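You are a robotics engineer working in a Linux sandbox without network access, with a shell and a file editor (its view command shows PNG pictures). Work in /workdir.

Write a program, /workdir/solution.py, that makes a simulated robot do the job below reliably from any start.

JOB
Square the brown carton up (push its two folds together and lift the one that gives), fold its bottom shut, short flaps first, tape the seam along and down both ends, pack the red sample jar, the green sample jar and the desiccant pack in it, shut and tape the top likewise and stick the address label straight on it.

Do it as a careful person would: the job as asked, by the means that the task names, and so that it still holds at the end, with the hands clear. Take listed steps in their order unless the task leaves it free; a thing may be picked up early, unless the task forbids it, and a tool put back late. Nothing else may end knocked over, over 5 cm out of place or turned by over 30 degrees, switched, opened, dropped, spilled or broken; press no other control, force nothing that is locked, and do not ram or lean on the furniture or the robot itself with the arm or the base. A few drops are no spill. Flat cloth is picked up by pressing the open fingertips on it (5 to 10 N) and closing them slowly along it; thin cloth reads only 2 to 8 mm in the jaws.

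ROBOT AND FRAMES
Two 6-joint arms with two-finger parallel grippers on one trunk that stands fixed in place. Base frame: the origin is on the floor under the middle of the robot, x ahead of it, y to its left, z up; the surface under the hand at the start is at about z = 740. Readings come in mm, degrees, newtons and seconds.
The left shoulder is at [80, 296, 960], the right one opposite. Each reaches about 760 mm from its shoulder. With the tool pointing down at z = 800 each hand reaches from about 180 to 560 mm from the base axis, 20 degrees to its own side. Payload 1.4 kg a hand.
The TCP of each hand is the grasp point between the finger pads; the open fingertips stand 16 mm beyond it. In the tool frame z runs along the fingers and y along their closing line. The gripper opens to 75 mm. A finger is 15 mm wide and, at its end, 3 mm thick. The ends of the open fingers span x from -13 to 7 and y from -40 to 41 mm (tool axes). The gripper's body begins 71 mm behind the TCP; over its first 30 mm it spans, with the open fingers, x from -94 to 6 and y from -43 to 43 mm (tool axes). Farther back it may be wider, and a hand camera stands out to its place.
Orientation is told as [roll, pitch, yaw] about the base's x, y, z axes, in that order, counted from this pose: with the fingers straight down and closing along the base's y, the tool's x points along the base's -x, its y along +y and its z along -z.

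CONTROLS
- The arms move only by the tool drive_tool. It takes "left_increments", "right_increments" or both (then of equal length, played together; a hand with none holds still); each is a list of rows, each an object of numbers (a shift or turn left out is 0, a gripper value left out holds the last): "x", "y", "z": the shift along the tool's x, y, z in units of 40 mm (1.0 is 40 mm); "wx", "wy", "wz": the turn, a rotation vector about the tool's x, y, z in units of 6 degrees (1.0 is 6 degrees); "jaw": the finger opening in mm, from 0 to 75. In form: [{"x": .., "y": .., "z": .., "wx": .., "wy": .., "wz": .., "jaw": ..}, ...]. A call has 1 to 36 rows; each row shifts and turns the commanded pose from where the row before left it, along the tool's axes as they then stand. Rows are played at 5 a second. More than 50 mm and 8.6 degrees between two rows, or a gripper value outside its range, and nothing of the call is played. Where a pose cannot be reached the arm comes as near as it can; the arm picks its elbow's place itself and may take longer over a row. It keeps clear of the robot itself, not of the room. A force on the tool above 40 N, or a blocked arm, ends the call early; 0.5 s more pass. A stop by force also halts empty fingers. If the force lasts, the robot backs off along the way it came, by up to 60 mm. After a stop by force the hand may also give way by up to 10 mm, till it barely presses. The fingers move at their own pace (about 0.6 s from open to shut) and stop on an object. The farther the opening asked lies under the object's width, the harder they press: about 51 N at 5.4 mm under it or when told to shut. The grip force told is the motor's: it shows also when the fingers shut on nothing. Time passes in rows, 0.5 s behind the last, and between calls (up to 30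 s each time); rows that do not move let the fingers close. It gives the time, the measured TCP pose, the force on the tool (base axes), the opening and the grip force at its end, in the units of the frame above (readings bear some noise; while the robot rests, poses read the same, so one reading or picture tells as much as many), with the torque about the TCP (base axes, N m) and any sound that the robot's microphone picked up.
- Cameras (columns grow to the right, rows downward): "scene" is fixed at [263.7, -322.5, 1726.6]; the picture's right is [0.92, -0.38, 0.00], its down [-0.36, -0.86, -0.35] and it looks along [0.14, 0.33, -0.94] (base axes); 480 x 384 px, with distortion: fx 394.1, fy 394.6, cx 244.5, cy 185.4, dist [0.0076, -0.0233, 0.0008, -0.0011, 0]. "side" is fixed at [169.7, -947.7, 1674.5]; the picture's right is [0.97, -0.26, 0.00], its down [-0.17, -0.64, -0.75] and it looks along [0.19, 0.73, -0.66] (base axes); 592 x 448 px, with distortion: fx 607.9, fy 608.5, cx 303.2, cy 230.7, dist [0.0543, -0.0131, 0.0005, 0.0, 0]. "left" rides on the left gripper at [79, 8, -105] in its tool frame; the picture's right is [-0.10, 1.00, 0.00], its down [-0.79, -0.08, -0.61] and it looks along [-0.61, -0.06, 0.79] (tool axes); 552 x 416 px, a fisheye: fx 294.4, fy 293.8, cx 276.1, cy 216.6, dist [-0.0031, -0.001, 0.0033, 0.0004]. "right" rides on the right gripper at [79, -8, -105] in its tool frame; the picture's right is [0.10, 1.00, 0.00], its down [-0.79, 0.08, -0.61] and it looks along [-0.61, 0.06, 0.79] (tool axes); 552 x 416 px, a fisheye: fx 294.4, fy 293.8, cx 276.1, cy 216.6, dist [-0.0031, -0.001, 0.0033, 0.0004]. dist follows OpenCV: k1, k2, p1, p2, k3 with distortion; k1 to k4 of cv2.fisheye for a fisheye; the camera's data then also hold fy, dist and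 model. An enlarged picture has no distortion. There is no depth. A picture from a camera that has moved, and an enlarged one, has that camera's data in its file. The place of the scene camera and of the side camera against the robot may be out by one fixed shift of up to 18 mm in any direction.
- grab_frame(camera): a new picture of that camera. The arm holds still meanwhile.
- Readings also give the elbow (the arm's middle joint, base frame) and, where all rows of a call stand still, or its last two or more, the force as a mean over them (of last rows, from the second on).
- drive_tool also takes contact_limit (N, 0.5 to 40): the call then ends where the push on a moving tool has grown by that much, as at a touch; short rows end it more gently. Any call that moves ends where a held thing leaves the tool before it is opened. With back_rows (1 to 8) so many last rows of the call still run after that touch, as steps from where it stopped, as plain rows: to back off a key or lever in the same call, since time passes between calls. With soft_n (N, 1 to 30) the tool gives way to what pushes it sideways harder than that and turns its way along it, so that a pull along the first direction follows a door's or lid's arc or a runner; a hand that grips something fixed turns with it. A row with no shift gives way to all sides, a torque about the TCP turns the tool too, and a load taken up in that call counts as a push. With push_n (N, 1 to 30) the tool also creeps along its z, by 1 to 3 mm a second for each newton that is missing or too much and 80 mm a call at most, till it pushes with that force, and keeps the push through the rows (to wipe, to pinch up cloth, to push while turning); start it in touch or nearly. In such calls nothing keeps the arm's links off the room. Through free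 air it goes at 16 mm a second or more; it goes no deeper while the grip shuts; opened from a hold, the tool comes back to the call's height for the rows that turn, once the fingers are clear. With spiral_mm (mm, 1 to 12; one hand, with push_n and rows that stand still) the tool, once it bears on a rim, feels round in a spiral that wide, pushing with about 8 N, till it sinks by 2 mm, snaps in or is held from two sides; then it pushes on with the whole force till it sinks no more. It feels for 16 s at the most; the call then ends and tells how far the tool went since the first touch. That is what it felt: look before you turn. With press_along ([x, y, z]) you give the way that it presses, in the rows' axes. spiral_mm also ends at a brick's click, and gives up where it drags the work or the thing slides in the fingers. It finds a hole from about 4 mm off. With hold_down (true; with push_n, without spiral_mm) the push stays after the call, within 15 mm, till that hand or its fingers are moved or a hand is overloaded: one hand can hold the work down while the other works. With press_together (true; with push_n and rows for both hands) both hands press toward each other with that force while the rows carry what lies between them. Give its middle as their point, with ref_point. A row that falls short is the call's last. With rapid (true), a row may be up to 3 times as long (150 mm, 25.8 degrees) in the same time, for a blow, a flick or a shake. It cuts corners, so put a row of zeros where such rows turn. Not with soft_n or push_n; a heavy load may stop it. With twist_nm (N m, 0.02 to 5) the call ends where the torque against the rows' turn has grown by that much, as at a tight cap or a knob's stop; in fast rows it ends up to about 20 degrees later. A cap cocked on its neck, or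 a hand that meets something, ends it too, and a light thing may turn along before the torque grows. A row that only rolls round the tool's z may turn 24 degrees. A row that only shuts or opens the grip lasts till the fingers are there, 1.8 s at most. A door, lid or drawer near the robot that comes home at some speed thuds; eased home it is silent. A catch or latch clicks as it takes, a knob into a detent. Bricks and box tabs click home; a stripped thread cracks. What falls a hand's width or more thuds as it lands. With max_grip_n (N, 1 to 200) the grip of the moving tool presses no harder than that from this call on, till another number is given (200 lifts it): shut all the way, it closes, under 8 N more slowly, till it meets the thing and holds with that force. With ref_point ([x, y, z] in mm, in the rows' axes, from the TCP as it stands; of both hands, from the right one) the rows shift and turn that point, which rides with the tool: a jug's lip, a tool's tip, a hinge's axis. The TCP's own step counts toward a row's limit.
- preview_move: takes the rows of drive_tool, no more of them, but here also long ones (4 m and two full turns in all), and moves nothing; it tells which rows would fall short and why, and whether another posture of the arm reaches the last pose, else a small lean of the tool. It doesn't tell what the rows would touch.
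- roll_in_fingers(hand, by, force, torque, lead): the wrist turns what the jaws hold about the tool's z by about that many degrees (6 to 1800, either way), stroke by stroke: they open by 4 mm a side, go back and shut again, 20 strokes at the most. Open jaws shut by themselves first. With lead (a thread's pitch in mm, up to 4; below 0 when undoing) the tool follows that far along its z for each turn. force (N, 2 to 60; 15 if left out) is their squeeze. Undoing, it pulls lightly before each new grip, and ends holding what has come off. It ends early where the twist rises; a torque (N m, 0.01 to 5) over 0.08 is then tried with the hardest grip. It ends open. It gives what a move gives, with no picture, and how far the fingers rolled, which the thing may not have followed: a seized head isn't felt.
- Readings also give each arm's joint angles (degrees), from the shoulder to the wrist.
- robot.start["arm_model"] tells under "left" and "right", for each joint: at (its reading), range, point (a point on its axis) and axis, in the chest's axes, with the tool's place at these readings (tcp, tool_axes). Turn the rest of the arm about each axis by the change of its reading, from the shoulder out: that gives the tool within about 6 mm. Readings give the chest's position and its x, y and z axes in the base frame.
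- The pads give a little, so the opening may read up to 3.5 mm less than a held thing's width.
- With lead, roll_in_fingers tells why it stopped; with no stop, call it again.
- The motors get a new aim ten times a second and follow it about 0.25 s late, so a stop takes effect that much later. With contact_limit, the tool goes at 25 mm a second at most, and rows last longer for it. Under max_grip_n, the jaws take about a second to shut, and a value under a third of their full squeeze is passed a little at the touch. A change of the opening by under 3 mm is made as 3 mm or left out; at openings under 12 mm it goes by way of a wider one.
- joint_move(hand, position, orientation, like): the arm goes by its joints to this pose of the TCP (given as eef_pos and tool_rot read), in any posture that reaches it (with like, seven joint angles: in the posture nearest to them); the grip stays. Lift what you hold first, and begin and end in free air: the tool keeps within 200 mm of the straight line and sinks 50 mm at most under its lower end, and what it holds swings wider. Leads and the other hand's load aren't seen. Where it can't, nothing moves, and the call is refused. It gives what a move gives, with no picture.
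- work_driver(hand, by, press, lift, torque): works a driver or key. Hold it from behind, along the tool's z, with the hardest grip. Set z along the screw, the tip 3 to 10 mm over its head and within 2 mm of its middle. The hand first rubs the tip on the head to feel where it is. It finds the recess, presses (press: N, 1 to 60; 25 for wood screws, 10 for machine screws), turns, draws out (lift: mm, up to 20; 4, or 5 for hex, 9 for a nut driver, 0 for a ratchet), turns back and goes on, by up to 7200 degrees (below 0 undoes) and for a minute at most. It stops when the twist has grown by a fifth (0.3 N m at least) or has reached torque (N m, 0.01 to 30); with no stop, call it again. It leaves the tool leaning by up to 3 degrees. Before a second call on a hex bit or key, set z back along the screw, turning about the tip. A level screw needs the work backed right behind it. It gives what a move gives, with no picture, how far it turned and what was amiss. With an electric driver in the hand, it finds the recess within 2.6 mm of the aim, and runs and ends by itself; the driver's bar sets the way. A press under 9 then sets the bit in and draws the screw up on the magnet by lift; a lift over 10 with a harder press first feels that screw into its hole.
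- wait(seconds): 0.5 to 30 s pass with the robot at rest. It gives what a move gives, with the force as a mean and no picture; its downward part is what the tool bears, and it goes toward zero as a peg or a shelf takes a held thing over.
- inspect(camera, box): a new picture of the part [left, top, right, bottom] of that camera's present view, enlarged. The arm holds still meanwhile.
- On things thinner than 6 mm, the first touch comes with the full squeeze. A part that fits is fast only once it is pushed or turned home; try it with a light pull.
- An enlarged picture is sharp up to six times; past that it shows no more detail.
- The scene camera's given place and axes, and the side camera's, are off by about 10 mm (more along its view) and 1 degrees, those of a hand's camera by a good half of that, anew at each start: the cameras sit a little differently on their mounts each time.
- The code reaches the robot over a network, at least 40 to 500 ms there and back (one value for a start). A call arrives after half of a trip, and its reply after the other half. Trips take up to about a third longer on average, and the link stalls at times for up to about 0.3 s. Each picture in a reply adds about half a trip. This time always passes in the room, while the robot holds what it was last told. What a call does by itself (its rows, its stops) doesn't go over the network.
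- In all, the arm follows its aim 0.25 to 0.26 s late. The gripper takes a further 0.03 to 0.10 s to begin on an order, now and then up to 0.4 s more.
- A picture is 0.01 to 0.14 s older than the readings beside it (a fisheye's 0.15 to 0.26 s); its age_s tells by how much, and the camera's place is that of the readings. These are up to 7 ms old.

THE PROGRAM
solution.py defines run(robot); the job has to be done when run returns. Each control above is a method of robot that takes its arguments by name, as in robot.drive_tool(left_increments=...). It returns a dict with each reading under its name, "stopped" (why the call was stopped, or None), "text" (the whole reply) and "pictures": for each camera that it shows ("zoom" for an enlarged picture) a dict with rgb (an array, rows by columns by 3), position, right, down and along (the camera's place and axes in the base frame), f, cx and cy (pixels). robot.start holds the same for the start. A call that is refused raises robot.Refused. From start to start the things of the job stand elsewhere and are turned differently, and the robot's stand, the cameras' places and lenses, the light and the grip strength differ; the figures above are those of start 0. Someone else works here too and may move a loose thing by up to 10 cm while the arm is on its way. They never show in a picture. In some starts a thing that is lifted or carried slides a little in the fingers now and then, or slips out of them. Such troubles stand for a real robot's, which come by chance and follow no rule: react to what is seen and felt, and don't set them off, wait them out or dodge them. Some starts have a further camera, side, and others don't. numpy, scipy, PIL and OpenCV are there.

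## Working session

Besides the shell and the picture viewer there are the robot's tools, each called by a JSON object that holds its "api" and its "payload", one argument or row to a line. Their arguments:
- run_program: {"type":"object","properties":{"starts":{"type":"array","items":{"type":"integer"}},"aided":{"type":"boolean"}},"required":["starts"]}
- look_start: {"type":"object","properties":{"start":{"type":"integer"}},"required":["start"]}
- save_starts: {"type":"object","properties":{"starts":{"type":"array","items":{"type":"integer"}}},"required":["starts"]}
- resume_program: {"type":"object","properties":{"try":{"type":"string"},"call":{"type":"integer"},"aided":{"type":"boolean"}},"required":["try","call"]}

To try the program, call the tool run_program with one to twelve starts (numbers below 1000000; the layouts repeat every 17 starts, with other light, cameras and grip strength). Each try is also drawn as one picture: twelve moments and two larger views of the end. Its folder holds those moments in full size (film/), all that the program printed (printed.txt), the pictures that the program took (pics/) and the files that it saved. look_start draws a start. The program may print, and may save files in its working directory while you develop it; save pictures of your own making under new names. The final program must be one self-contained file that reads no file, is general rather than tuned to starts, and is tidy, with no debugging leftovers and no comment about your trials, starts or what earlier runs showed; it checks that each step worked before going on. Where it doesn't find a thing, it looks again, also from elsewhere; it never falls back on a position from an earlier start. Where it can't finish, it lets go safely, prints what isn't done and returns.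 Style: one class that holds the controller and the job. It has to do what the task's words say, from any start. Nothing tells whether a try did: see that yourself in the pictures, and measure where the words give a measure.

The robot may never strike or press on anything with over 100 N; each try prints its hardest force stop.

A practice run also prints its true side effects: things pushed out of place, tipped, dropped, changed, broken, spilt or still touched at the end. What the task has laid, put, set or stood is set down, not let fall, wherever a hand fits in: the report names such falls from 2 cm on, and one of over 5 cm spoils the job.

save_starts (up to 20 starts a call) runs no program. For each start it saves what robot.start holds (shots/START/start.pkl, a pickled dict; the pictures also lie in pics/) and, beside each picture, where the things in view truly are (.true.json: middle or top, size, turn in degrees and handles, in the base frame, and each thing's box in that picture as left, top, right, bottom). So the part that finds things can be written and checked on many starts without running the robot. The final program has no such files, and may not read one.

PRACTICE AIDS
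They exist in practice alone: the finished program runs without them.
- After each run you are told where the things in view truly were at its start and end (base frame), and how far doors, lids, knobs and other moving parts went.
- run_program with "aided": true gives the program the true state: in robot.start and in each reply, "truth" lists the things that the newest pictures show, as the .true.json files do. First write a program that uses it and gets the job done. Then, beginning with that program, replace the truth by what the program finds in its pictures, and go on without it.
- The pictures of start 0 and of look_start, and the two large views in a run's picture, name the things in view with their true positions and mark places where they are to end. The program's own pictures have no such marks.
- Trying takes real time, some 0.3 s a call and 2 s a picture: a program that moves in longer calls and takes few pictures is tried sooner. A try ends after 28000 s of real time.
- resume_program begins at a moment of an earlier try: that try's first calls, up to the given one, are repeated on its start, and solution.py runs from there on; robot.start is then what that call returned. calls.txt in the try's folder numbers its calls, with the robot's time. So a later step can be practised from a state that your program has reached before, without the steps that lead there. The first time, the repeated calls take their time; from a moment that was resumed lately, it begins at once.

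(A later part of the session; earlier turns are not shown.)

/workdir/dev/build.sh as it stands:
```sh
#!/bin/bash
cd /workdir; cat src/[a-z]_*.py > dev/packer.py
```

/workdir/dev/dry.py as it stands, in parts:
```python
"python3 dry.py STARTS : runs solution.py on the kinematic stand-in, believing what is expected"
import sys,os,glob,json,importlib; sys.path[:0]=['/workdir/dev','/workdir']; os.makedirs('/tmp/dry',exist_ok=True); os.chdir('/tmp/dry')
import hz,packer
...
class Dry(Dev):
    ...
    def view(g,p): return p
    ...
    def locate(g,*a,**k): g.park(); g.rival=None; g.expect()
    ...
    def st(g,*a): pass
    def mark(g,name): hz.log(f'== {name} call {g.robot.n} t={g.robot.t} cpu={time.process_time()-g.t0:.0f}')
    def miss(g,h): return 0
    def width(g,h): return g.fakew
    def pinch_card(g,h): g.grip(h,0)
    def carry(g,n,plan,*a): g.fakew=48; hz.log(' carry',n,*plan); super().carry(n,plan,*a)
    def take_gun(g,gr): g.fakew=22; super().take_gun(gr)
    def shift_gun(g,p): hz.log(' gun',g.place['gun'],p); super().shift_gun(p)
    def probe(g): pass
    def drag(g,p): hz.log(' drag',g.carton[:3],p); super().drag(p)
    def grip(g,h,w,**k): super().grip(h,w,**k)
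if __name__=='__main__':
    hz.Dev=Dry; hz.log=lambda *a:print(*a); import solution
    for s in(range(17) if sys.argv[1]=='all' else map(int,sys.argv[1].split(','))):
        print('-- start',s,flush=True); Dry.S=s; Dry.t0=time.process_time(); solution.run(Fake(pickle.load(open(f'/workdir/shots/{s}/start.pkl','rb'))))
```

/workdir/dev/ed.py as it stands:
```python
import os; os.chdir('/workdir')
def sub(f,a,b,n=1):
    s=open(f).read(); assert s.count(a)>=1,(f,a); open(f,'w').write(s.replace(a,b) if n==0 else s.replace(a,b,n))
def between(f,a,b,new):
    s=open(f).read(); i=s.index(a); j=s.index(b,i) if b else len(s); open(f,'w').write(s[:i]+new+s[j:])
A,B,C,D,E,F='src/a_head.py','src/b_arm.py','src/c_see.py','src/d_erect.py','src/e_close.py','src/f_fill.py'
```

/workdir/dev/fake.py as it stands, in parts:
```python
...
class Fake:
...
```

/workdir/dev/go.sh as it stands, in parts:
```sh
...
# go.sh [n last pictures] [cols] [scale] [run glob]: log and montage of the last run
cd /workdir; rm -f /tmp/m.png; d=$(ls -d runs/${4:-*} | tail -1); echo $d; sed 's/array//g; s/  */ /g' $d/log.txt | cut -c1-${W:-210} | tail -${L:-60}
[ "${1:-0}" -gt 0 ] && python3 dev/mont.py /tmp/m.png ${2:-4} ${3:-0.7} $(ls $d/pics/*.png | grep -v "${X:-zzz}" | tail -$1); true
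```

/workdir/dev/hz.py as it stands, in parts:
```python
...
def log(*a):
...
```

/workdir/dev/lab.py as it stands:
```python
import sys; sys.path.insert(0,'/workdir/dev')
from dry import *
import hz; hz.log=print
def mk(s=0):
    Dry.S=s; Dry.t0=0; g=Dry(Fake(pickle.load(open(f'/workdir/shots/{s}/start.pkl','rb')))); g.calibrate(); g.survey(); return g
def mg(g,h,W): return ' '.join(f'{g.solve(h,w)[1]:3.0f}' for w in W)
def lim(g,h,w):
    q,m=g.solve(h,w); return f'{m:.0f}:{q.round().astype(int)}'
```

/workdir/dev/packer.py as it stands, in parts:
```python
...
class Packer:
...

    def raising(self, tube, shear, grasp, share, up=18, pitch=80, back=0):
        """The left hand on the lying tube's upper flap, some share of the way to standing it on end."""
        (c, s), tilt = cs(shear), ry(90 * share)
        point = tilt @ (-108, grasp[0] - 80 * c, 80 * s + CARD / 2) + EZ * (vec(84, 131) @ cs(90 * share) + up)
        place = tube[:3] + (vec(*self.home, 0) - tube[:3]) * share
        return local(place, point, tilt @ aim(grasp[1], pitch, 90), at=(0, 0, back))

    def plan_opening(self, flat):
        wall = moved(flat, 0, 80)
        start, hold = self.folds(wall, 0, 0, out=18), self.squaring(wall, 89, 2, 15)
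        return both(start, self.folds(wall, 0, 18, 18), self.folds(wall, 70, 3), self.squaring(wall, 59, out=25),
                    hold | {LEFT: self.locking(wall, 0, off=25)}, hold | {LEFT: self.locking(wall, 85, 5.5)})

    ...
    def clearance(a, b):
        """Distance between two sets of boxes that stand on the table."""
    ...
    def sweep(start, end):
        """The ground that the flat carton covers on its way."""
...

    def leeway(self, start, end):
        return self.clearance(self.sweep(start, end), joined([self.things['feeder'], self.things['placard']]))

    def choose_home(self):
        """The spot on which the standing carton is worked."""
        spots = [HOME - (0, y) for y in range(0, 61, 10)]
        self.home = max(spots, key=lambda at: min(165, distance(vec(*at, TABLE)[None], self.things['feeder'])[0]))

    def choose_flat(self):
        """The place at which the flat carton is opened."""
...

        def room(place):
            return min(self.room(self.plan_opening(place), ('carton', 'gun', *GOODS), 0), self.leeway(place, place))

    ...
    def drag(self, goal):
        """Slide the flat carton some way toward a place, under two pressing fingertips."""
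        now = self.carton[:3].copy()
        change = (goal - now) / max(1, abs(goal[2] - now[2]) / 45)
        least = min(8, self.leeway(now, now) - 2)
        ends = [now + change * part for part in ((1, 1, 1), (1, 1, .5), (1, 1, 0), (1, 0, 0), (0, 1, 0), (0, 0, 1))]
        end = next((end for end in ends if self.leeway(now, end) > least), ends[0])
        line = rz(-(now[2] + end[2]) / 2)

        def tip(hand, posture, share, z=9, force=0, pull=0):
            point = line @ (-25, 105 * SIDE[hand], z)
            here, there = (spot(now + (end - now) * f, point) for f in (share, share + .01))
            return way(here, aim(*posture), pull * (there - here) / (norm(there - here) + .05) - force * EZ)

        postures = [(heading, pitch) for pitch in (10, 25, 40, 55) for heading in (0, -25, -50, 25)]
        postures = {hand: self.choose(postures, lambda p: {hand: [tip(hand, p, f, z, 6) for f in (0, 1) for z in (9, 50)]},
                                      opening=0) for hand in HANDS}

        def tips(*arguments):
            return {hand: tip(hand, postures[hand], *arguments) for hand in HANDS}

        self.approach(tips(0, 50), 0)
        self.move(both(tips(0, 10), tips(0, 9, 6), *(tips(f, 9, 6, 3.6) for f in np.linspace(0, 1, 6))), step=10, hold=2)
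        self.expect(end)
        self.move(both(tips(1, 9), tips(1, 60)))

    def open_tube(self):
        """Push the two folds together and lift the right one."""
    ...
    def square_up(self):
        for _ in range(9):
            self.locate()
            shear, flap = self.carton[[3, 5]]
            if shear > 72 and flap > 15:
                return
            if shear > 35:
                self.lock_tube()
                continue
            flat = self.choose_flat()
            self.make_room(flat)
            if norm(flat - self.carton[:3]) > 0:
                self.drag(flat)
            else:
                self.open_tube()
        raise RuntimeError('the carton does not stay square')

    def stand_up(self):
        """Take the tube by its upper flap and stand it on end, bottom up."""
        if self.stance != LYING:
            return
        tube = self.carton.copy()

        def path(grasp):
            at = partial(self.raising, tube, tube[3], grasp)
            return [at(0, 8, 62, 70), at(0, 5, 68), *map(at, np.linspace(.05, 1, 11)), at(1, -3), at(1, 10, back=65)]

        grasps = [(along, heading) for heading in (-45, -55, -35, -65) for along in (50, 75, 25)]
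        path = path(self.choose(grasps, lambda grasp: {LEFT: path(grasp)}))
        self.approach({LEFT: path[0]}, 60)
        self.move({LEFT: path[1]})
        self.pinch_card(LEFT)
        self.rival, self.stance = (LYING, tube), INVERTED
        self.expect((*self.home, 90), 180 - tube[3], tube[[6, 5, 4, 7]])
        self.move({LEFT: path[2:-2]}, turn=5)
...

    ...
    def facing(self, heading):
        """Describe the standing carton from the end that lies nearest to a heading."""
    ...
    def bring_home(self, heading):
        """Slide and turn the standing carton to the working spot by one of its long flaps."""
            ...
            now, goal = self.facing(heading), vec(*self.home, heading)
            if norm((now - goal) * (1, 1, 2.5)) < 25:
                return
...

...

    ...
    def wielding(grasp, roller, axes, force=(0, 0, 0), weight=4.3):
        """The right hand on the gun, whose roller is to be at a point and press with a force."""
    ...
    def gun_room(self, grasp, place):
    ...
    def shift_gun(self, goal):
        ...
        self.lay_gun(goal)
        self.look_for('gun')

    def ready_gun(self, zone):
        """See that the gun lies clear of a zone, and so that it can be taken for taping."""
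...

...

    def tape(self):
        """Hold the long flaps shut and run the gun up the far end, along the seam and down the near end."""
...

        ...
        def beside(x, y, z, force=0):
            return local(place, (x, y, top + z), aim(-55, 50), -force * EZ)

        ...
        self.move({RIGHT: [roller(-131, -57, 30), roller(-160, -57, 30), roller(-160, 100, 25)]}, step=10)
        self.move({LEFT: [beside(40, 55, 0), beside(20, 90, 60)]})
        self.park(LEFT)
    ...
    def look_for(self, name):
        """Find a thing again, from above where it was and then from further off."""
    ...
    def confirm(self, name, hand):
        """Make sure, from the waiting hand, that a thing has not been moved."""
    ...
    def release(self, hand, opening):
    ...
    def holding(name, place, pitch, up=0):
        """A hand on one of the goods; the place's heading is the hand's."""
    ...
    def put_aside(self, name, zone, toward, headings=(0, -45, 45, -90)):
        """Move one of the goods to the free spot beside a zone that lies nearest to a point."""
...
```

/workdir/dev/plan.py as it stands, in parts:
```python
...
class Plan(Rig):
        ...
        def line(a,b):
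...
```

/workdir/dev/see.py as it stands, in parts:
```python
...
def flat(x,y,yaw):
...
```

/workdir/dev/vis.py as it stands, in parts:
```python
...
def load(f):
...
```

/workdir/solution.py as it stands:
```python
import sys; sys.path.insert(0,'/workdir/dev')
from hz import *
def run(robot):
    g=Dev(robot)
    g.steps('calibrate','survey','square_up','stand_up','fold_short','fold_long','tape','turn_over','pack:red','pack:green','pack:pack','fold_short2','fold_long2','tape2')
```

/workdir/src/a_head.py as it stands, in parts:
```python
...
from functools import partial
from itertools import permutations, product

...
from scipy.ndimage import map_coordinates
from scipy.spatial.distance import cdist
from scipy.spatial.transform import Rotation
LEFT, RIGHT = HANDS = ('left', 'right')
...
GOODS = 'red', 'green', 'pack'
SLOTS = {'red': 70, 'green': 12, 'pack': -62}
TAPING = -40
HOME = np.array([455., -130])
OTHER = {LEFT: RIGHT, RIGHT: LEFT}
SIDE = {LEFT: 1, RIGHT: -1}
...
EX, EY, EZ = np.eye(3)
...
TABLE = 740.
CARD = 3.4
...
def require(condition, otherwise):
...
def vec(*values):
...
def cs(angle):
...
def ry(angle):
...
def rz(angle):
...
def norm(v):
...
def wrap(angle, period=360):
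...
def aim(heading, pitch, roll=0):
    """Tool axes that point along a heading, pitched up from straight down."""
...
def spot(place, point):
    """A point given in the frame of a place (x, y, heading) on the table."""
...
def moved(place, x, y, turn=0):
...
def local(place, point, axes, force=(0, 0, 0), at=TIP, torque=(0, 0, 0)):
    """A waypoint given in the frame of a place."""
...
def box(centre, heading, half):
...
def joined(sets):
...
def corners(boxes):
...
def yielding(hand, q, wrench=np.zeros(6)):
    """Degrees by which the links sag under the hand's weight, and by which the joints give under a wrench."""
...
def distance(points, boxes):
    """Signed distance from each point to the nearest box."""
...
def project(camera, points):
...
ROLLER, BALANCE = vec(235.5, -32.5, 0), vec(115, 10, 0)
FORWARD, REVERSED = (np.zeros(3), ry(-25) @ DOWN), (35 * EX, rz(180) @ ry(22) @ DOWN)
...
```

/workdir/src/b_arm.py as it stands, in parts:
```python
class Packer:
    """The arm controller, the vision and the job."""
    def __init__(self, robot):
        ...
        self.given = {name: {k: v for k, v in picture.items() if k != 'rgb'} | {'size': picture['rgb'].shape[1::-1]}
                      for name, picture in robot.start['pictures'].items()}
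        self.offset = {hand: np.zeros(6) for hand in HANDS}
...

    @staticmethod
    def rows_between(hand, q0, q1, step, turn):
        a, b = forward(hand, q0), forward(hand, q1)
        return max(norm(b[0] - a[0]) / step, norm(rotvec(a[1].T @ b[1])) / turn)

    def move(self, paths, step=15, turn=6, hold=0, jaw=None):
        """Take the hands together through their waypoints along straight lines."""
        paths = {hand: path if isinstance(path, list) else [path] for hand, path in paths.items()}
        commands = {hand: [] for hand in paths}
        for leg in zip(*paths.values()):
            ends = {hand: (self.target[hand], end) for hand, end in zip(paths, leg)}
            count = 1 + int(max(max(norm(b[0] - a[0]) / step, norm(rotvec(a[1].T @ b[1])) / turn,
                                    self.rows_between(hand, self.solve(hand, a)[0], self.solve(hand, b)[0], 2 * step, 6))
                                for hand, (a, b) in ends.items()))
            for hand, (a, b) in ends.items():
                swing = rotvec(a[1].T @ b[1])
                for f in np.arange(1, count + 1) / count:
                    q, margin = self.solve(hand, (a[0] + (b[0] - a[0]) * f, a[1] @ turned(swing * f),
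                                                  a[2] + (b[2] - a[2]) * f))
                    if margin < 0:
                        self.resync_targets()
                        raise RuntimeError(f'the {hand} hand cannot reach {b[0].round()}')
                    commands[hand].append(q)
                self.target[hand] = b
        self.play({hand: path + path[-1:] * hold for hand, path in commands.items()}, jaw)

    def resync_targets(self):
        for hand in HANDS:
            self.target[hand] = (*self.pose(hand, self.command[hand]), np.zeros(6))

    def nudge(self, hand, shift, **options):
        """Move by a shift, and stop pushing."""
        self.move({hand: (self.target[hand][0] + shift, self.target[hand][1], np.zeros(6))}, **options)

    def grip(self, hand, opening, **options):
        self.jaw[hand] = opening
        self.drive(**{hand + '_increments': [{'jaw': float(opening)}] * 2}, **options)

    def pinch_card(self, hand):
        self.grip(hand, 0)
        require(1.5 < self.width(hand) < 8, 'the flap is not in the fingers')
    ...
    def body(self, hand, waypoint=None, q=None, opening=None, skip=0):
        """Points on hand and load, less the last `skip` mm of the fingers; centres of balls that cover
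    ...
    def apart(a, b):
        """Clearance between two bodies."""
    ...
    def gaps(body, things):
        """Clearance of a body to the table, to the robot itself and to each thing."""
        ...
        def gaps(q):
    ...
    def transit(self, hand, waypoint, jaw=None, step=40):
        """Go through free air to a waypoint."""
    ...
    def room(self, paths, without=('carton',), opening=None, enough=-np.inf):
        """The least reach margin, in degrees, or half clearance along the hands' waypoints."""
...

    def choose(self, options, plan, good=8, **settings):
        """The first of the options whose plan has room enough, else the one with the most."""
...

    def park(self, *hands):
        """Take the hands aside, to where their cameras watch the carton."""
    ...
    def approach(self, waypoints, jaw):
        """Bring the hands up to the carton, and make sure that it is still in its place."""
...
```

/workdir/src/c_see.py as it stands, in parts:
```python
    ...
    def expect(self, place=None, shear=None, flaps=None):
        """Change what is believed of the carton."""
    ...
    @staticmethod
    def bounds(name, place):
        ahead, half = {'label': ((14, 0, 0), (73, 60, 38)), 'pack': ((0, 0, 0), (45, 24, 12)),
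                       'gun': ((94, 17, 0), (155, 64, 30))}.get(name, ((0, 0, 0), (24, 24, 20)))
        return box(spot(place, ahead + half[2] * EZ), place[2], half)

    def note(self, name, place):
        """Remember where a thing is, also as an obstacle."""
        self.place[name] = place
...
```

```bash
cd /workdir; cat > /tmp/e.py <<'E'
import sys; sys.path.insert(0,'/workdir/dev')
from ed import *
between(C,"    def bounds(","    def note(",'''    def bounds(name, place):
        parts = {'label': [(14, 0, 73, 60, 38)], 'pack': [(0, 0, 45, 24, 12)],
                 'gun': [(94, -15, 155, 31, 30), (129.5, 26.5, 38, 54, 30), (129.5, 26.5, 54, 38, 30)]}
        return joined(box(spot(place, (x, y, half[2])), place[2], half)
                      for x, y, *half in parts.get(name, [(0, 0, 24, 24, 20)]))

''')
between(E,"    def ready_gun(","    def tape(",'''    def ready_gun(self, zone, grasps):
        """See that the gun lies clear of a zone, and so that it can be taken by some grasps."""
        def fits(place, margin):
            return (self.clearance(joined([zone, self.things['placard']]), self.bounds('gun', place)) > 2 * margin
                    and min(self.gun_room(grasp, place) for grasp in grasps) > margin)

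        if fits(self.place['gun'], 3):
            return
        self.look_for('gun')
        now = self.place['gun']
        places = [vec(x, now[1] + y, heading) for x in np.arange(max(self.near_edge - 10, 280), 500, 20)
                  for y in range(-160, 121, 20) for heading in (-5, 10, 25, 35, 45)]
        places.sort(key=lambda place: norm(spot(place, BALANCE) - spot(now, BALANCE)) + abs(place[2] - 30))
        goal = next((place for margin in (10, 5) for place in places if fits(place, margin)), None)
        require(goal is not None, 'there is no place for the gun')
        self.shift_gun(goal)

''')
sub(E,"""        self.look_for('gun')
        self.make_room()
        self.take_gun(REVERSED)""","""        self.look_for('gun')
        self.ready_gun(self.make_room(), (FORWARD, REVERSED))
        self.take_gun(REVERSED)""")
between(D,"        def room(place):","    def drag(",'''        def room(place, without=('gun',)):
            return min(self.room(self.plan_opening(place), ('carton', *GOODS, *without), 0), self.leeway(place, place))

        if (abs(now - (445, -200, 0)) < (35, 100, 14)).all() and room(now) > 4:
            return now
        return next((place for without in ((), ('gun',)) for place in places if room(place, without) > 8),
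                    max(places[:30], key=room))

    def make_room(self, flat=None):
        """Put aside the gun and the goods that lie where the carton or the hands have to go; returns that zone."""
        zone = joined(box((*self.home, TABLE), heading, (150, 62, 30)) for heading in range(0, 180, 45))
        if flat is not None:
            zone = joined([zone, self.sweep(self.carton[:3], flat), box(spot(flat, (-10, 225, 0)), flat[2], (90, 75, 30)),
                           box(spot(flat, (20, -210, 0)), flat[2], (65, 30, 30))])
        self.ready_gun(zone, [FORWARD])
        for name in GOODS:
            if name not in self.packed and self.clearance(zone, self.things[name]) < 8:
                self.look_for(name)
                self.put_aside(name, zone, (self.place[name][:2] + (380, 100)) / 2)
        return zone

''')
between(D,"    def raising(","    def plan_opening",'''    def raising(self, tube, heading, share, up=18, back=0):
        """The left hand on the lying tube's upper flap, some share of the way to standing it on end."""
        (c, s), tilt = cs(tube[3]), ry(90 * share)
        point = tilt @ (-112, 96 - 80 * c, 80 * s + CARD / 2) + EZ * (vec(84, 131) @ cs(90 * share) + up)
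        place = tube[:3] + (vec(*self.home, 0) - 15 * EX - tube[:3]) * share
        return local(place, point, tilt @ aim(heading, 87, 90), at=(0, 0, back))

''')
between(D,"        def path(grasp):\n            at = partial(self.raising","        self.approach({LEFT: path[0]}, 60)",'''        def path(heading):
            at = partial(self.raising, tube, heading)
            return [at(0, 2, 65), at(0, 2), *map(at, np.linspace(.05, 1, 11)), at(1, -3), at(1, 0, 60)]

        path = path(self.choose((-68, -75, -82, -60), lambda heading: {LEFT: path(heading)}))
''')
sub(D,"self.approach({LEFT: path[0]}, 60)","self.approach({LEFT: path[0]}, 50)")
sub(D,"self.expect((*self.home, 90), 180","self.expect(vec(*self.home, 90) - 15 * EX, 180")
sub(E,"(1, 1, 2.5)) < 25","(.7, 1, 2.5)) < 27")
E
python3 /tmp/e.py; bash dev/build.sh; time python3 dev/dry.py 0,13,12
```

```text
-- start 0
== calibrate call 2 t=7 cpu=0
== survey call 2 t=7 cpu=0
 gun [ 347. -519.   10.] [ 360. -619.   25.]
 drag [ 412. -150.    0.] [ 445. -215.    0.]
== square_up call 38 t=113 cpu=3
FAILED RuntimeError('no posture fits') ['stand_up:1104', 'choose:520'] 
   path = path(self.choose((-68, -75, -82, -60), lambda heading: {LEFT: path(heading)}))
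== failed call 38 t=113 cpu=3
-- start 13
== calibrate call 2 t=7 cpu=0
== survey call 2 t=7 cpu=0
 gun [ 447. -669.   10.] [ 421.5 -669.    25. ]
FAILED RuntimeError('there is no free spot for the red') ['square_up:1087', 'make_room:1011', 'put_aside:1466', 'require:47'] 
   require(plan, f'there is no free spot for the {name}')
== failed call 12 t=29 cpu=1
-- start 12
== calibrate call 2 t=8 cpu=0
== survey call 2 t=8 cpu=0
 gun [ 384. -557.   15.] [ 420.9 -597.    25. ]
 carry green left 10 [405.  54.   0.] [490.9 205.  -45. ]
 drag [ 542.4 -164.7   83. ] [ 430. -200.    0.]
 drag [ 481.5 -183.9   38. ] [ 430. -200.    0.]
 drag [ 430. -200.   38.] [ 430. -200.    0.]
 drag [ 430. -200.   38.] [ 430. -200.    0.]
 drag [ 430. -200.   38.] [ 430. -200.    0.]
 drag [ 430. -200.   38.] [ 430. -200.    0.]
 drag [ 430. -200.   38.] [ 430. -200.    0.]
 drag [ 430. -200.   38.] [ 430. -200.    0.]
 drag [ 430. -200.   38.] [ 430. -200.    0.]
FAILED RuntimeError('the carton does not stay square') ['square_up:1092'] 
   else: getattr(g,n.split(':')[0].rstrip('2'))(*n.split(':')[1:]); g.mark(n.replace(':','_'))
== failed call 73 t=238 cpu=7
real	0m11.105s
user	0m11.275s
sys	0m0.032s
```

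```bash
cd /workdir; cat > /tmp/t.py <<'E'
import sys; sys.path.insert(0,'/workdir/dev')
from lab import *
g=mk(); g.things={}; tube=vec(445,-147,0,81)
for hd in(-60,-68,-75,-82):
    at=partial(g.raising,tube,hd); W=[at(0, 2, 65), at(0, 2), *map(at, np.linspace(.05, 1, 6)), at(1, -3), at(1, 0, 60)]
    print('  ',hd,mg(g,LEFT,W),[round(g.room({LEFT:[w]})) for w in W], lim(g,LEFT,W[0]), lim(g,LEFT,W[-1]))
g.stance=UPRIGHT
for hd in(90,140):
  g.carton=vec(455,-130,hd,90,0,0,0,0); g.expect(); g.things={'c':g.things['carton']}; p=g.carton[:3].copy()
  for flip in (0,-180):
    print('box',hd,'tool',hd+flip,'cols u=-75..75')
    for pi in(-30,-20,-10,0,10,20,30,40):
      print('%4d'%pi,' '.join('%4.0f'%g.room({RIGHT:[g.holding('red',moved(p,u,0,flip),pi,up) for up in(15,60,100,140,180)]},(),62) for u in range(-75,76,15)))
E
python3 /tmp/t.py
```

```text
   -60 -20  -6  10  38  54  53  43   5  13   6 [-20, -6, 10, 29, 29, 29, 29, 5, 13, 6] -20:[  57   35  164 -108   87  -90] 6:[ 20  52  31  69  34 -57]
   -68 -20  -7   8  36  54  44  36  28  28  24 [-20, -7, 8, 29, 29, 29, 29, 28, 28, 24] -20:[  49   35  164 -108   71  -91] 24:[ 18  44  54  49  26 -54]
   -75 -17  -6   8  36  45  37  29  23  23  18 [-17, -6, 8, 29, 29, 29, 29, 23, 23, 18] -17:[  42   35  163 -105   57  -92] 18:[ 16  40  68  31  20 -47]
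   -82 -13  -4   8  37  36  30  24  18  18  13 [-13, -4, 8, 29, 29, 29, 24, 18, 18, 13] -13:[  36   34  160 -101   44  -93] 13:[ 15  37  81   4  15 -32]
box 90 tool 90 cols u=-75..75
 -30   -7  -10  -13  -19  -28  -28  -28  -29  -39  -49  -59
 -20   -0   -3   -5   -8  -12  -19  -24  -24  -24  -33  -42
 -10   -1    2    1   -1   -3   -6  -10  -17  -19  -19  -24
   0   -0    2    0    1    0    3    1   -1   -5  -10  -15
  10    1    3    3    0   -1    0    5   -1   -0   -1   -1
  20    1    3    2    1   -0   -0    2    4    0    0   -0
  30   -3   -3   -0    0    0   -0   -0    0    5    1   -1
  40   -0   -5   -8   -8   -4   -0    1    3    1    6   -0
box 90 tool -90 cols u=-75..75
 -30   -1   -1   -1   -6  -13  -21  -15   -8   -0    7    1
 -20   -0   -1   -8  -13  -13   -9   -2    5    5    1    2
 -10   -2   -5   -6   -4   -1    4   10    2    4    2   -1
   0   -2   -0   -0    1    2    8    1    1    1    2   -0
  10   -1   -1   -0   -1    3    0   -1   -2   -4   -6   -9
  20   -0    0   -1   -3   -5   -7  -10  -13  -18  -26  -26
  30   -5   -7   -9  -12  -15  -19  -25  -31  -32  -32  -32
  40  -13  -16  -20  -24  -31  -37  -37  -38  -38  -40  -49
box 140 tool 140 cols u=-75..75
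 -30    1    6   -0   -8  -15  -21  -13   -6   -1   -1   -1
 -20    2    1    5    5   -2   -9  -13  -13   -8   -1   -0
 -10   -1    2    4    2    8    4   -1   -4   -6   -6   -2
   0   -3   -1    1    1    1    6    2    1   -0   -0   -2
  10  -12   -8   -5   -3   -1    0    3   -1   -0   -1   -1
  20  -27  -27  -22  -16  -12   -9   -7   -4   -2   -1   -0
  30  -36  -33  -33  -32  -32  -23  -18  -15  -12   -9   -7
  40  -57  -47  -39  -39  -38  -38  -38  -28  -23  -19  -16
box 140 tool -40 cols u=-75..75
 -30  -67  -57  -47  -37  -29  -29  -29  -26  -17  -13   -9
 -20  -50  -40  -30  -24  -24  -24  -16  -11   -7   -4   -2
 -10  -31  -22  -20  -20  -13   -8   -4   -2    0    2   -1
   0  -15  -15   -7   -3    0    2    0    1    0    2   -0
  10   -1   -1   -0   -1    5    0   -1    0    3    3    1
  20   -0    0    0    4    2   -0   -0    1    2    3    1
  30   -1    1    5    0   -0   -0    0    0   -0   -3   -3
  40   -0    6    1    3    1   -0   -4   -8   -8   -5   -0
```

```bash
cd /workdir; cat > /tmp/e.py <<'E'
import sys; sys.path.insert(0,'/workdir/dev')
from ed import *
sub(D,"aim(heading, 87, 90), at=(0, 0, back))","aim(heading, min(87, 74 + 50 * share - back / 8 * (share == 0)), 90), at=(0, 0, back))")
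sub(D,"return [at(0, 2, 65), at(0, 2), *map(at, np.linspace(.05, 1, 11)), at(1, -3), at(1, 0, 60)]","return [at(0, -10, 60), at(0, 3), *map(at, np.linspace(.05, 1, 11)), at(1, -3), at(1, 0, 60)]")
sub(D,"(-68, -75, -82, -60)","(-65, -72, -58, -80)")
between(B,"    def choose(","    def park(",'''    def best(self, options, plan, good=8, least=0, **settings):
        """The first of the options whose plan has room enough, else the one with the most, else None."""
        best = None
        for option in options:
            room = self.room(plan(option), enough=least, **settings)
            if room > least:
                best, least = option, room
            if least >= good:
                break
        return best

    def choose(self, options, plan, **settings):
        option = self.best(options, plan, **settings)
        require(option is not None, 'no posture fits')
        return option

''')
sub(A,"SLOTS = {'red': 70, 'green': 12, 'pack': -62}\nTAPING = -40\n","TAPING = -40\nSLOTS = {'red': (TAPING, 72, 45), 'green': (TAPING, 15, 10), 'pack': (90, 62, 30)}\n")
between(F,"    @staticmethod\n    def holding","",'''    @staticmethod
    def holding(name, place, pitch, up=0):
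        """A hand on one of the goods; the place's heading is the hand's."""
        return local(place, up * EZ + ((-17, 0, 19) if name == 'pack' else (0, 0, 30)), aim(0, pitch), at=(-4, 0, 2))

    def grasp_at(self, name, place, hand, pitch):
        """The place with the heading from which a hand best gets at one of the goods there, or None."""
        headings = (place[2], wrap(place[2] + 180)) if name == 'pack' else (0, -30, 30, -60, 60, -90, 90, 45, 120)
        return self.best([vec(*place[:2], heading) for heading in headings],
                         lambda option: {hand: [self.holding(name, option, pitch, up) for up in (0, 70)]},
                         least=2.5, without=(name,), opening=70)

    def carry(self, name, hand, pitch, pick, drop, floor=0, hover=70):
        self.park(OTHER[hand])
        self.transit(hand, self.holding(name, pick, pitch, 70), jaw=72)
        self.confirm(name, hand)
        self.move({hand: self.holding(name, pick, pitch)}, step=10, hold=1)
        self.grip(hand, 0, max_grip_n=30)
        require(36 < self.width(hand) < 56, f'the {name} is not in the fingers')
        position, axes = self.target[hand][:2]
        self.load[hand] = (corners(self.things.pop(name))[0] - position) @ axes
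        self.move({hand: self.holding(name, pick, pitch, 70)})
        self.transit(hand, self.holding(name, drop, pitch, hover), step=25)
        self.move({hand: [self.holding(name, drop, pitch, floor + up) for up in (25, 0)]}, step=10, hold=1)
        require(self.width(hand) > 36, f'the {name} has slipped')
        self.release(hand, self.width(hand) + 14)
        self.note(name, drop)
        self.move({hand: self.holding(name, drop, pitch, hover)})

    def put_aside(self, name, zone):
        """Move one of the goods to a free spot beside a zone, if it can be to one from which it can be packed."""
        now, reach = self.place[name], 20 * (name == 'pack')
        others = joined(boxes for other, boxes in self.things.items() if other != name)
        spots = np.array(list(product(np.arange(max(self.near_edge + 40, 280), 620, 20),
                                      np.arange(-440, self.place['label'][1] + 200, 20), [TABLE + 20])))
        spots = spots[(distance(spots, zone) > 42 + reach) & (distance(spots, others) > 62 + reach)]
        spots = spots[np.argsort(norm(spots[:, :2] - now[:2]) + 2 * norm(spots[:, :2] - (330, -30)))]
        picks = [(hand, pitch, self.grasp_at(name, now, hand, pitch)) for hand in HANDS for pitch in (10, 25, 40, 48)]
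        picks = [pick for pick in picks if pick[2] is not None]
        for handy, at, heading in product((True, False), spots[::2], (60, 30, 90, 0) if name == 'pack' else [0]):
            place = vec(*at[:2], heading)
            if not handy or self.grasp_at(name, place, RIGHT, SLOTS[name][2]) is not None:
                for hand, pitch, pick in picks:
                    drop = self.grasp_at(name, place, hand, pitch)
                    if drop is not None:
                        return self.carry(name, hand, pitch, pick, drop)
        raise RuntimeError(f'there is no free spot for the {name}')

    def pack(self, name):
        """Set one of the goods into the carton; one that lies too far off is first brought nearer."""
        heading, ahead, pitch = SLOTS[name]
        for _ in range(3):
            self.bring_home(heading)
            self.look_for(name)
            pick = self.grasp_at(name, self.place[name], RIGHT, pitch)
            if pick is not None:
                self.carry(name, RIGHT, pitch, pick, moved(self.facing(heading), ahead, 0), 2 * CARD, 195)
                self.packed.append(name)
                del self.things[name]
                return self.locate()
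            self.put_aside(name, self.make_room())
        raise RuntimeError(f'the {name} cannot be brought into the carton')
''')
sub(D,"self.put_aside(name, zone, (self.place[name][:2] + (380, 100)) / 2)","self.put_aside(name, zone)")
between(D,"    def leeway(","    def choose_home",'''    def leeway(self, start, end, names=('feeder', 'placard')):
        return self.clearance(self.sweep(start, end), joined(self.things[name] for name in names))

''')
between(D,"    def make_room(","        line = rz(",'''    def make_room(self, *ways):
        """Put aside the gun and the goods that lie where the carton or the hands have to go; returns that zone.
        The ways are the places through which the flat carton will pass."""
        zone = [box((*self.home, TABLE), heading, (150, 62, 30)) for heading in range(0, 180, 45)]
        zone += [self.sweep(a, b) for a, b in zip(ways, ways[1:])]
        zone = joined(zone + [box(spot(flat, centre), flat[2], half) for flat in ways[-1:]
                              for centre, half in (((-10, 225, 0), (90, 75, 30)), ((20, -210, 0), (65, 30, 30)))])
        self.ready_gun(zone, [FORWARD])
        for name in GOODS:
            if name not in self.packed and self.clearance(zone, self.things[name]) < 4:
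                self.look_for(name)
                self.put_aside(name, zone)
        return zone

    def plan_slide(self, goal):
        """Places through which the flat carton gets to a goal, past the fixed things and if it can be past all."""
        now = self.carton[:3].copy()

        def cost(via):
            total = sum(norm(b - a) + 60 * (norm(b - a) > 0) for a, b in ((now, via), (via, goal)))
            for names, price in ((('feeder', 'placard'), 1000), (('gun',), 150), *(([name], 150) for name in GOODS)):
                least = min(8, self.leeway(now, now, names) - 1, self.leeway(goal, goal, names) - 1)
                total += price * (min(self.leeway(now, via, names), self.leeway(via, goal, names)) < least)
            return total

        vias = product((goal[0], now[0]), (goal[1], now[1], -250, -290), (goal[2], now[2], (goal[2] + now[2]) / 2))
        return now, min(map(np.array, vias), key=cost), goal

    def drag(self, goal):
        """Slide the flat carton some way toward a place, under two pressing fingertips."""
        now = self.carton[:3].copy()
        end = now + (goal - now) / max(1, abs(goal[2] - now[2]) / 45)
''')
sub(D,"line @ (-25, 105 * SIDE[hand], z)","line @ (-5, 105 * SIDE[hand], z)")
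between(D,"            flat = self.choose_flat()","        raise RuntimeError('the carton does not stay",'''            now, via, flat = self.plan_slide(self.choose_flat())
            self.make_room(now, via, flat)
            if norm(flat - now) > 0:
                self.drag(via if norm(via - now) > 20 else flat)
            else:
                self.open_tube()
''')
sub('dev/dry.py',"def carry(g,n,plan,*a): g.fakew=48; hz.log(' carry',n,*plan); super().carry(n,plan,*a)","def carry(g,*a): g.fakew=48; hz.log(' carry',*a[:5]); super().carry(*a)")
sub('dev/dry.py',"    def mark(g,name): hz.log(","    def mark(g,name):\n        if name in('failed','tape2','label') or os.environ.get('V'): hz.log(")
E
python3 /tmp/e.py; bash dev/build.sh; time python3 dev/dry.py 0,13,12
```

```text
-- start 0
 gun [ 347. -519.   10.] [ 360. -619.   25.]
 drag [ 412. -150.    0.] [ 445. -215.    0.]
FAILED RuntimeError('the left hand cannot reach [532. -10. 993.]') ['tape:1342', 'transit:484'] 
   self.transit(LEFT, beside(-10, 130, 60), jaw=0)
== failed call 91 t=274 cpu=4
-- start 13
 gun [ 447. -669.   10.] [ 421.5 -669.    25. ]
FAILED RuntimeError('there is no free spot for the red') ['square_up:1102', 'make_room:1015', 'put_aside:1478'] 
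   self.put_aside(name, zone)
== failed call 12 t=29 cpu=1
-- start 12
 gun [ 384. -557.   15.] [ 420.9 -597.    25. ]
 carry green left 10 [405.  54. -30.] [470.9 160.  -30. ]
 drag [ 542.4 -164.7   83. ] [ 542.4 -200.    83. ]
 drag [ 542.4 -200.    83. ] [ 430. -200.    0.]
 drag [ 481.5 -200.    38. ] [ 430. -200.   38.]
 drag [ 430. -200.   38.] [ 430. -250.   19.]
 drag [ 430. -250.   19.] [ 430. -200.    0.]
FAILED RuntimeError('the left hand cannot reach [532. -20. 993.]') ['tape:1342', 'transit:484'] 
   self.transit(LEFT, beside(-10, 130, 60), jaw=0)
== failed call 125 t=391 cpu=8
real	0m13.094s
user	0m13.222s
sys	0m0.048s
```

```bash
cd /workdir; cat > /tmp/t.py <<'E'
import sys; sys.path.insert(0,'/workdir/dev')
from lab import *
g=mk(13); p=g.place['red']
for h in HANDS:
  for pi in(25,35,45,50): print(h,pi,' '.join('%4.0f'%g.room({h:[g.holding('red',vec(*p[:2],hd),pi,up) for up in(0,70)]},('red',),66) for hd in range(-90,91,15)))
g=mk(0); g.things={}; g.load[RIGHT]=(GUN-REVERSED[0])@REVERSED[1]; g.jaw[RIGHT]=22
for st in(INVERTED,UPRIGHT):
 for place in(vec(455,-130,-40),vec(455,-160,-40),vec(475,-130,-40),vec(455,-130,-30),vec(455,-130,-50)):
  top=HINGE[st]+CARD; turn=rz(place[2])
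  ro=lambda x,z,lean,push=0,w=0:g.wielding(REVERSED, spot(place, (x, 0, top + z)), turn @ rx(90) @ rz(lean - 90), turn @ (push, 0, -w))
  R=[ro(165,-55,8),ro(131,-55,8,-5),ro(135,22,8),ro(45,12,15,0,10),ro(-85,12,25,0,8),ro(-140,16,50),ro(-131,-20,55,6),ro(-131,-57,58,6),ro(-131,-57,30,5),ro(-160,-57,30),ro(-160,100,25)]
  print(st,place,'R',' '.join('%3.0f'%g.room({RIGHT:[w]}) for w in R),' L',mg(g,LEFT,[local(place,(x,y,top+z),aim(hd,pi),-F*EZ) for hd,pi in((-55,50),(-35,50),(-20,45)) for x,y,z,F in((40,55,0,13),(40,55,30,0),(20,90,60,0))]))
E
python3 /tmp/t.py
```

```text
left 25 -117 -104  -94  -88  -86  -90  -97 -109 -124 -141 -159 -176 -190
left 35  -95  -73  -56  -46  -44  -49  -62  -81 -106 -135 -165 -192 -215
left 45  -74  -42  -20   -9   -9  -11  -28  -54  -89 -131 -173 -209 -239
left 50  -64  -28  -10  -10  -10   -8  -12  -41  -81 -129 -177 -219 -251
right 25 -117 -101  -83  -66  -50  -37  -28  -24  -24  -29  -38  -51  -67
right 35 -136 -110  -81  -52  -25   -6   -4   -3   -6   -8   -7  -26  -53
right 45 -156 -121  -81  -38   -9   -8   -4   -1   -1   -2   -3   -6  -40
right 50 -166 -128  -82  -32  -10   -8   -4   -1   -1    2   -0   -0  -35
inverted [ 455. -130.  -40.] R  29  29  29  29  29  29  29  27  29  29   6  L -17 -28 -32  28  17  16  28  16  18
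inverted [ 455. -160.  -40.] R  29  29  29  29  29  29  29  27  29  29   8  L -31 -41 -43  13   2   3  11  -6   3
inverted [ 475. -130.  -40.] R  29  29  29  29  29  29  29  29  29  29  12  L -35 -45 -49  12   1  -3  13   2   3
inverted [ 455. -130.  -30.] R  29  29  26  29  29  29  29  23  29  29   6  L  16   5   8  46  40  43  42  32  39
inverted [ 455. -130.  -50.] R  29  29  29  29  29  29  23  21  29  29  12  L -54 -64 -74   1 -10 -18   9  -6  -7
upright [ 455. -130.  -40.] R  29  29  29  29  29  29  29  12  29  29  29  L   3  -6  -6  45  41  43  45  41  45
upright [ 455. -160.  -40.] R  29  29  29  29  29  29  27  12  25  26  29  L -11 -17 -14  33  26  33  32  25  34
upright [ 475. -130.  -40.] R  29  29  29  29  29  29  29  15  29  29  29  L -15 -21 -21  32  26  30  35  28  34
upright [ 455. -130.  -30.] R  29  29  29  29  29  27  19  12  21  22  29  L  37  31  38  56  53  58  53  50  56
upright [ 455. -130.  -50.] R  29  29  29  29  29  29  23  13  29  29  29  L -34 -40 -47  21  15  12  31  24  24
```

```bash
cd /workdir; python3 - <<'E'
import pickle
d=pickle.load(open('runs/047_start13/at_label.pkl','rb'))
for k,v in d[2].items():
    if 'flap' not in k and 'wall' not in k: print(k,{a:b for a,b in v.items() if a not in('name','n')})
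E
cat > /tmp/e.py <<'E'
import sys; sys.path.insert(0,'/workdir/dev')
from ed import *
sub(C,"'label': [(14, 0, 73, 60, 38)]","'label': [(26, 0, 59, 58, 37), (-45, 0, 14, 38, 38)]")
sub(D,"(150, 62, 30)","(140, 58, 30)")
between(D,"    def plan_slide(","    def drag(",'''    def plan_slide(self, goal):
        """Places through which the flat carton gets to a goal, past the fixed things and if it can be past all."""
        now = self.carton[:3].copy()
        vias = product((goal[0], now[0]), (goal[1], now[1], -250, -290), (goal[2], now[2], (goal[2] + now[2]) / 2))
        places = [now, goal, *(via for via in map(np.array, vias) if min(norm(via - now), norm(via - goal)) > 20)]
        costs = cdist(places, places) + 80
        for names in (('feeder', 'placard'), ['gun'], *([name] for name in GOODS)):
            least = min(8, self.leeway(now, now, names) - 1, self.leeway(goal, goal, names) - 1)
            for i, j in combinations(range(len(places)), 2):
                short = max(0, least - self.leeway(places[i], places[j], names))
                costs[[i, j], [j, i]] += (200 + 100 * short * (len(names) > 1)) * (short > 0)
        before, way_back = dijkstra(costs, indices=1, return_predecessors=True)[1], [0]
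        while way_back[-1] != 1:
            way_back.append(before[way_back[-1]])
        return [places[k] for k in way_back]

''')
between(D,"            now, via, flat = ","        raise RuntimeError('the carton does not stay",'''            flat = self.choose_flat()
            if norm(flat - self.carton[:3]) > 0:
                places = self.plan_slide(flat)
                self.make_room(*places)
                self.drag(places[1])
            else:
                self.make_room(flat, flat)
                self.open_tube()
''')
sub(D,"way_back","order",0)
sub(D,"for _ in range(9):","for _ in range(12):")
sub(A,"import permutations, product","import combinations, product"); sub(A,"from scipy.spatial.distance","from scipy.sparse.csgraph import dijkstra\nfrom scipy.spatial.distance")
sub(E,"aim(-55, 50), -force","aim(-32, 48), -force"); sub(E,"beside(-10, 130, 60)","beside(-20, 130, 50)"); sub(E,"beside(20, 90, 60)","beside(10, 90, 50)")
sub(F,"least=2.5, without=(name,), opening=70","least=2, without=(name,), opening=68"); sub(F,"jaw=72","jaw=70")
sub('dev/dry.py',"    def probe(g): pass\n","""    def probe(g): pass
    def play(g,paths,jaw=None):
        worst={}
        N=len(next(iter(paths.values()))); names=[n for n in g.things if n!='carton']
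        if sys._getframe(1).f_code.co_name=='move':
            for i in range(0,N,2):
                B={h:g.body(h,q=(paths[h][i] if h in paths else g.command[h])-yielding(h,g.command[h],g.target[h][2])[1]) for h in HANDS}
                for k,v in [('apart',g.apart(B[LEFT],B[RIGHT]))]+[(h[0]+':'+n,v) for h in paths for n,v in zip(['self']+names,g.gaps(B[h],[g.things[n] for n in names])[1:])]: worst[k]=min(worst.get(k,99),round(v))
            f=sys._getframe(2); worst={k:v for k,v in worst.items() if v<4 and not(f.f_code.co_name in('carry','take_gun','lay_gun') and k[2:] in(f.f_locals.get('name','gun'),))}
            if worst: hz.log('  tight',f.f_code.co_name,f.f_lineno,worst)
        super().play(paths,jaw)
""")
E
python3 /tmp/e.py; bash dev/build.sh; time python3 dev/dry.py 0,13,12
```

```text
carton {'centre': [464.0, -207.0, 742.0], 'size': [230.0, 101.0, 4.0], 'yaw': -91.0, 'tilt': 0, 'foot_top_z': [740.0, 743.0]}
red sample jar {'centre': [628.0, -69.0, 760.0], 'size': [50.0, 50.0, 40.0], 'yaw': 99.0, 'tilt': 0, 'foot_top_z': [740.0, 780.0]}
inside {'top': [420.0, -207.0, 823.0], 'size': [218.0, 148.0], 'yaw': -91.0}
green sample jar {'centre': [409.0, 80.0, 760.0], 'size': [50.0, 50.0, 40.0], 'yaw': -90.0, 'tilt': 0, 'foot_top_z': [740.0, 780.0]}
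desiccant pack {'centre': [499.0, 64.0, 752.0], 'size': [90.0, 48.0, 24.0], 'yaw': -16.0, 'tilt': 0, 'foot_top_z': [740.0, 764.0]}
address label {'centre': [492.0, 42.0, 797.0], 'size': [76.0, 114.0, 0.0], 'yaw': -90.0, 'tilt': 39, 'foot_top_z': [763.0, 830.0]}
label feeder {'centre': [653.0, 40.0, 777.0], 'size': [120.0, 118.0, 75.0], 'yaw': -90.0, 'tilt': 0, 'foot_top_z': [740.0, 815.0]}
blue tape gun {'centre': [536.0, -636.0, 769.0], 'size': [307.0, 125.0, 58.0], 'yaw': 10.0, 'tilt': 0, 'foot_top_z': [740.0, 798.0], 'handles': [[447.0, -669.0, 769.0]]}
-- start 0
 gun [ 347. -519.   10.] [ 360. -599.   25.]
 drag [ 412. -150.    0.] [ 430. -185.    0.]
  tight fold_long 1234 {'apart': -6}
  tight fold_long 1235 {'apart': -2}
  tight fold_long 1255 {'apart': 0}
  tight tape 1340 {'r:placard': -20}
  tight tape 1350 {'apart': 1}
FAILED RuntimeError('no posture fits') ['turn_over:1389', 'choose:524', 'require:48'] 
   require(option is not None, 'no posture fits')
== failed call 107 t=332 cpu=7
-- start 13
 gun [ 447. -669.   10.] [ 421.5 -669.    25. ]
  tight shift_gun 1296 {'r:placard': -8}
 carry green left 10 [409.  80.   0.] [411.5 140.    0. ]
 carry pack left 10 [499.  64. -16.] [531.5 160.   60. ]
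 drag [ 512. -300.    0.] [ 445. -300.    0.]
 drag [ 445. -300.    0.] [ 445. -215.    0.]
  tight open_tube 1069 {'l:green': 2}
  tight open_tube 1077 {'l:green': -4}
  tight fold_long 1234 {'apart': -6}
  tight fold_long 1235 {'apart': -2}
  tight fold_long 1255 {'apart': 0}
  tight tape 1340 {'r:placard': -20}
  tight tape 1350 {'apart': 1}
FAILED RuntimeError('no posture fits') ['turn_over:1389', 'choose:524', 'require:48'] 
   require(option is not None, 'no posture fits')
== failed call 133 t=404 cpu=6
-- start 12
 gun [ 384. -557.   15.] [ 420.9 -597.    25. ]
 carry green left 10 [405.  54. -30.] [470.9 160.   90. ]
 drag [ 542.4 -164.7   83. ] [ 542.4 -200.    83. ]
 drag [ 542.4 -200.    83. ] [ 430. -200.    0.]
 drag [ 481.5 -200.    38. ] [ 430. -200.   38.]
 drag [ 430. -200.   38.] [ 430. -200.    0.]
  tight open_tube 1069 {'l:pack': -6}
  tight open_tube 1077 {'l:pack': -6}
  tight lock_tube 1090 {'l:pack': 2}
  tight fold_long 1234 {'apart': -6}
  tight fold_long 1235 {'apart': -2}
  tight fold_long 1255 {'apart': 0}
  tight tape 1340 {'r:placard': 2}
  tight tape 1350 {'apart': 1}
FAILED RuntimeError('no posture fits') ['turn_over:1389', 'choose:524', 'require:48'] 
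   require(option is not None, 'no posture fits')
== failed call 135 t=429 cpu=8
real	0m21.843s
user	0m21.977s
sys	0m0.044s
```

```bash
cd /workdir; cat > /tmp/t.py <<'E'
import sys; sys.path.insert(0,'/workdir/dev')
from lab import *
ims=[]
for s in(0,3,7,8,10,2,13,14):
    g=Dry(Fake(pickle.load(open(f'/workdir/shots/{s}/start.pkl','rb')))); p=g.robot.start['pictures']['scene']; cam=g.view.__func__ if 0 else Packer.view(g,p|{'name':'scene'})
    x,y=np.mgrid[950:150:-3.,550:-800:-3.]; px=project(cam,np.stack([x,y,0*x+740],-1)).astype(np.float32)
    im=cv2.remap(p['rgb'],px[...,0],px[...,1],cv2.INTER_LINEAR)[...,::-1].copy()
    for X in(300,690): cv2.line(im,(0,(950-X)//3),(450,(950-X)//3),(0,0,255),1)
    cv2.circle(im,((550+130)//3,(950-455)//3),48,(255,0,0),1); cv2.putText(im,str(s),(5,20),0,.7,(0,255,255),2); ims.append(im)
cv2.imwrite('/tmp/m.png',np.vstack([np.hstack(ims[:4]),np.hstack(ims[4:])]))
E
python3 /tmp/t.py
```

```text
(no output)
```

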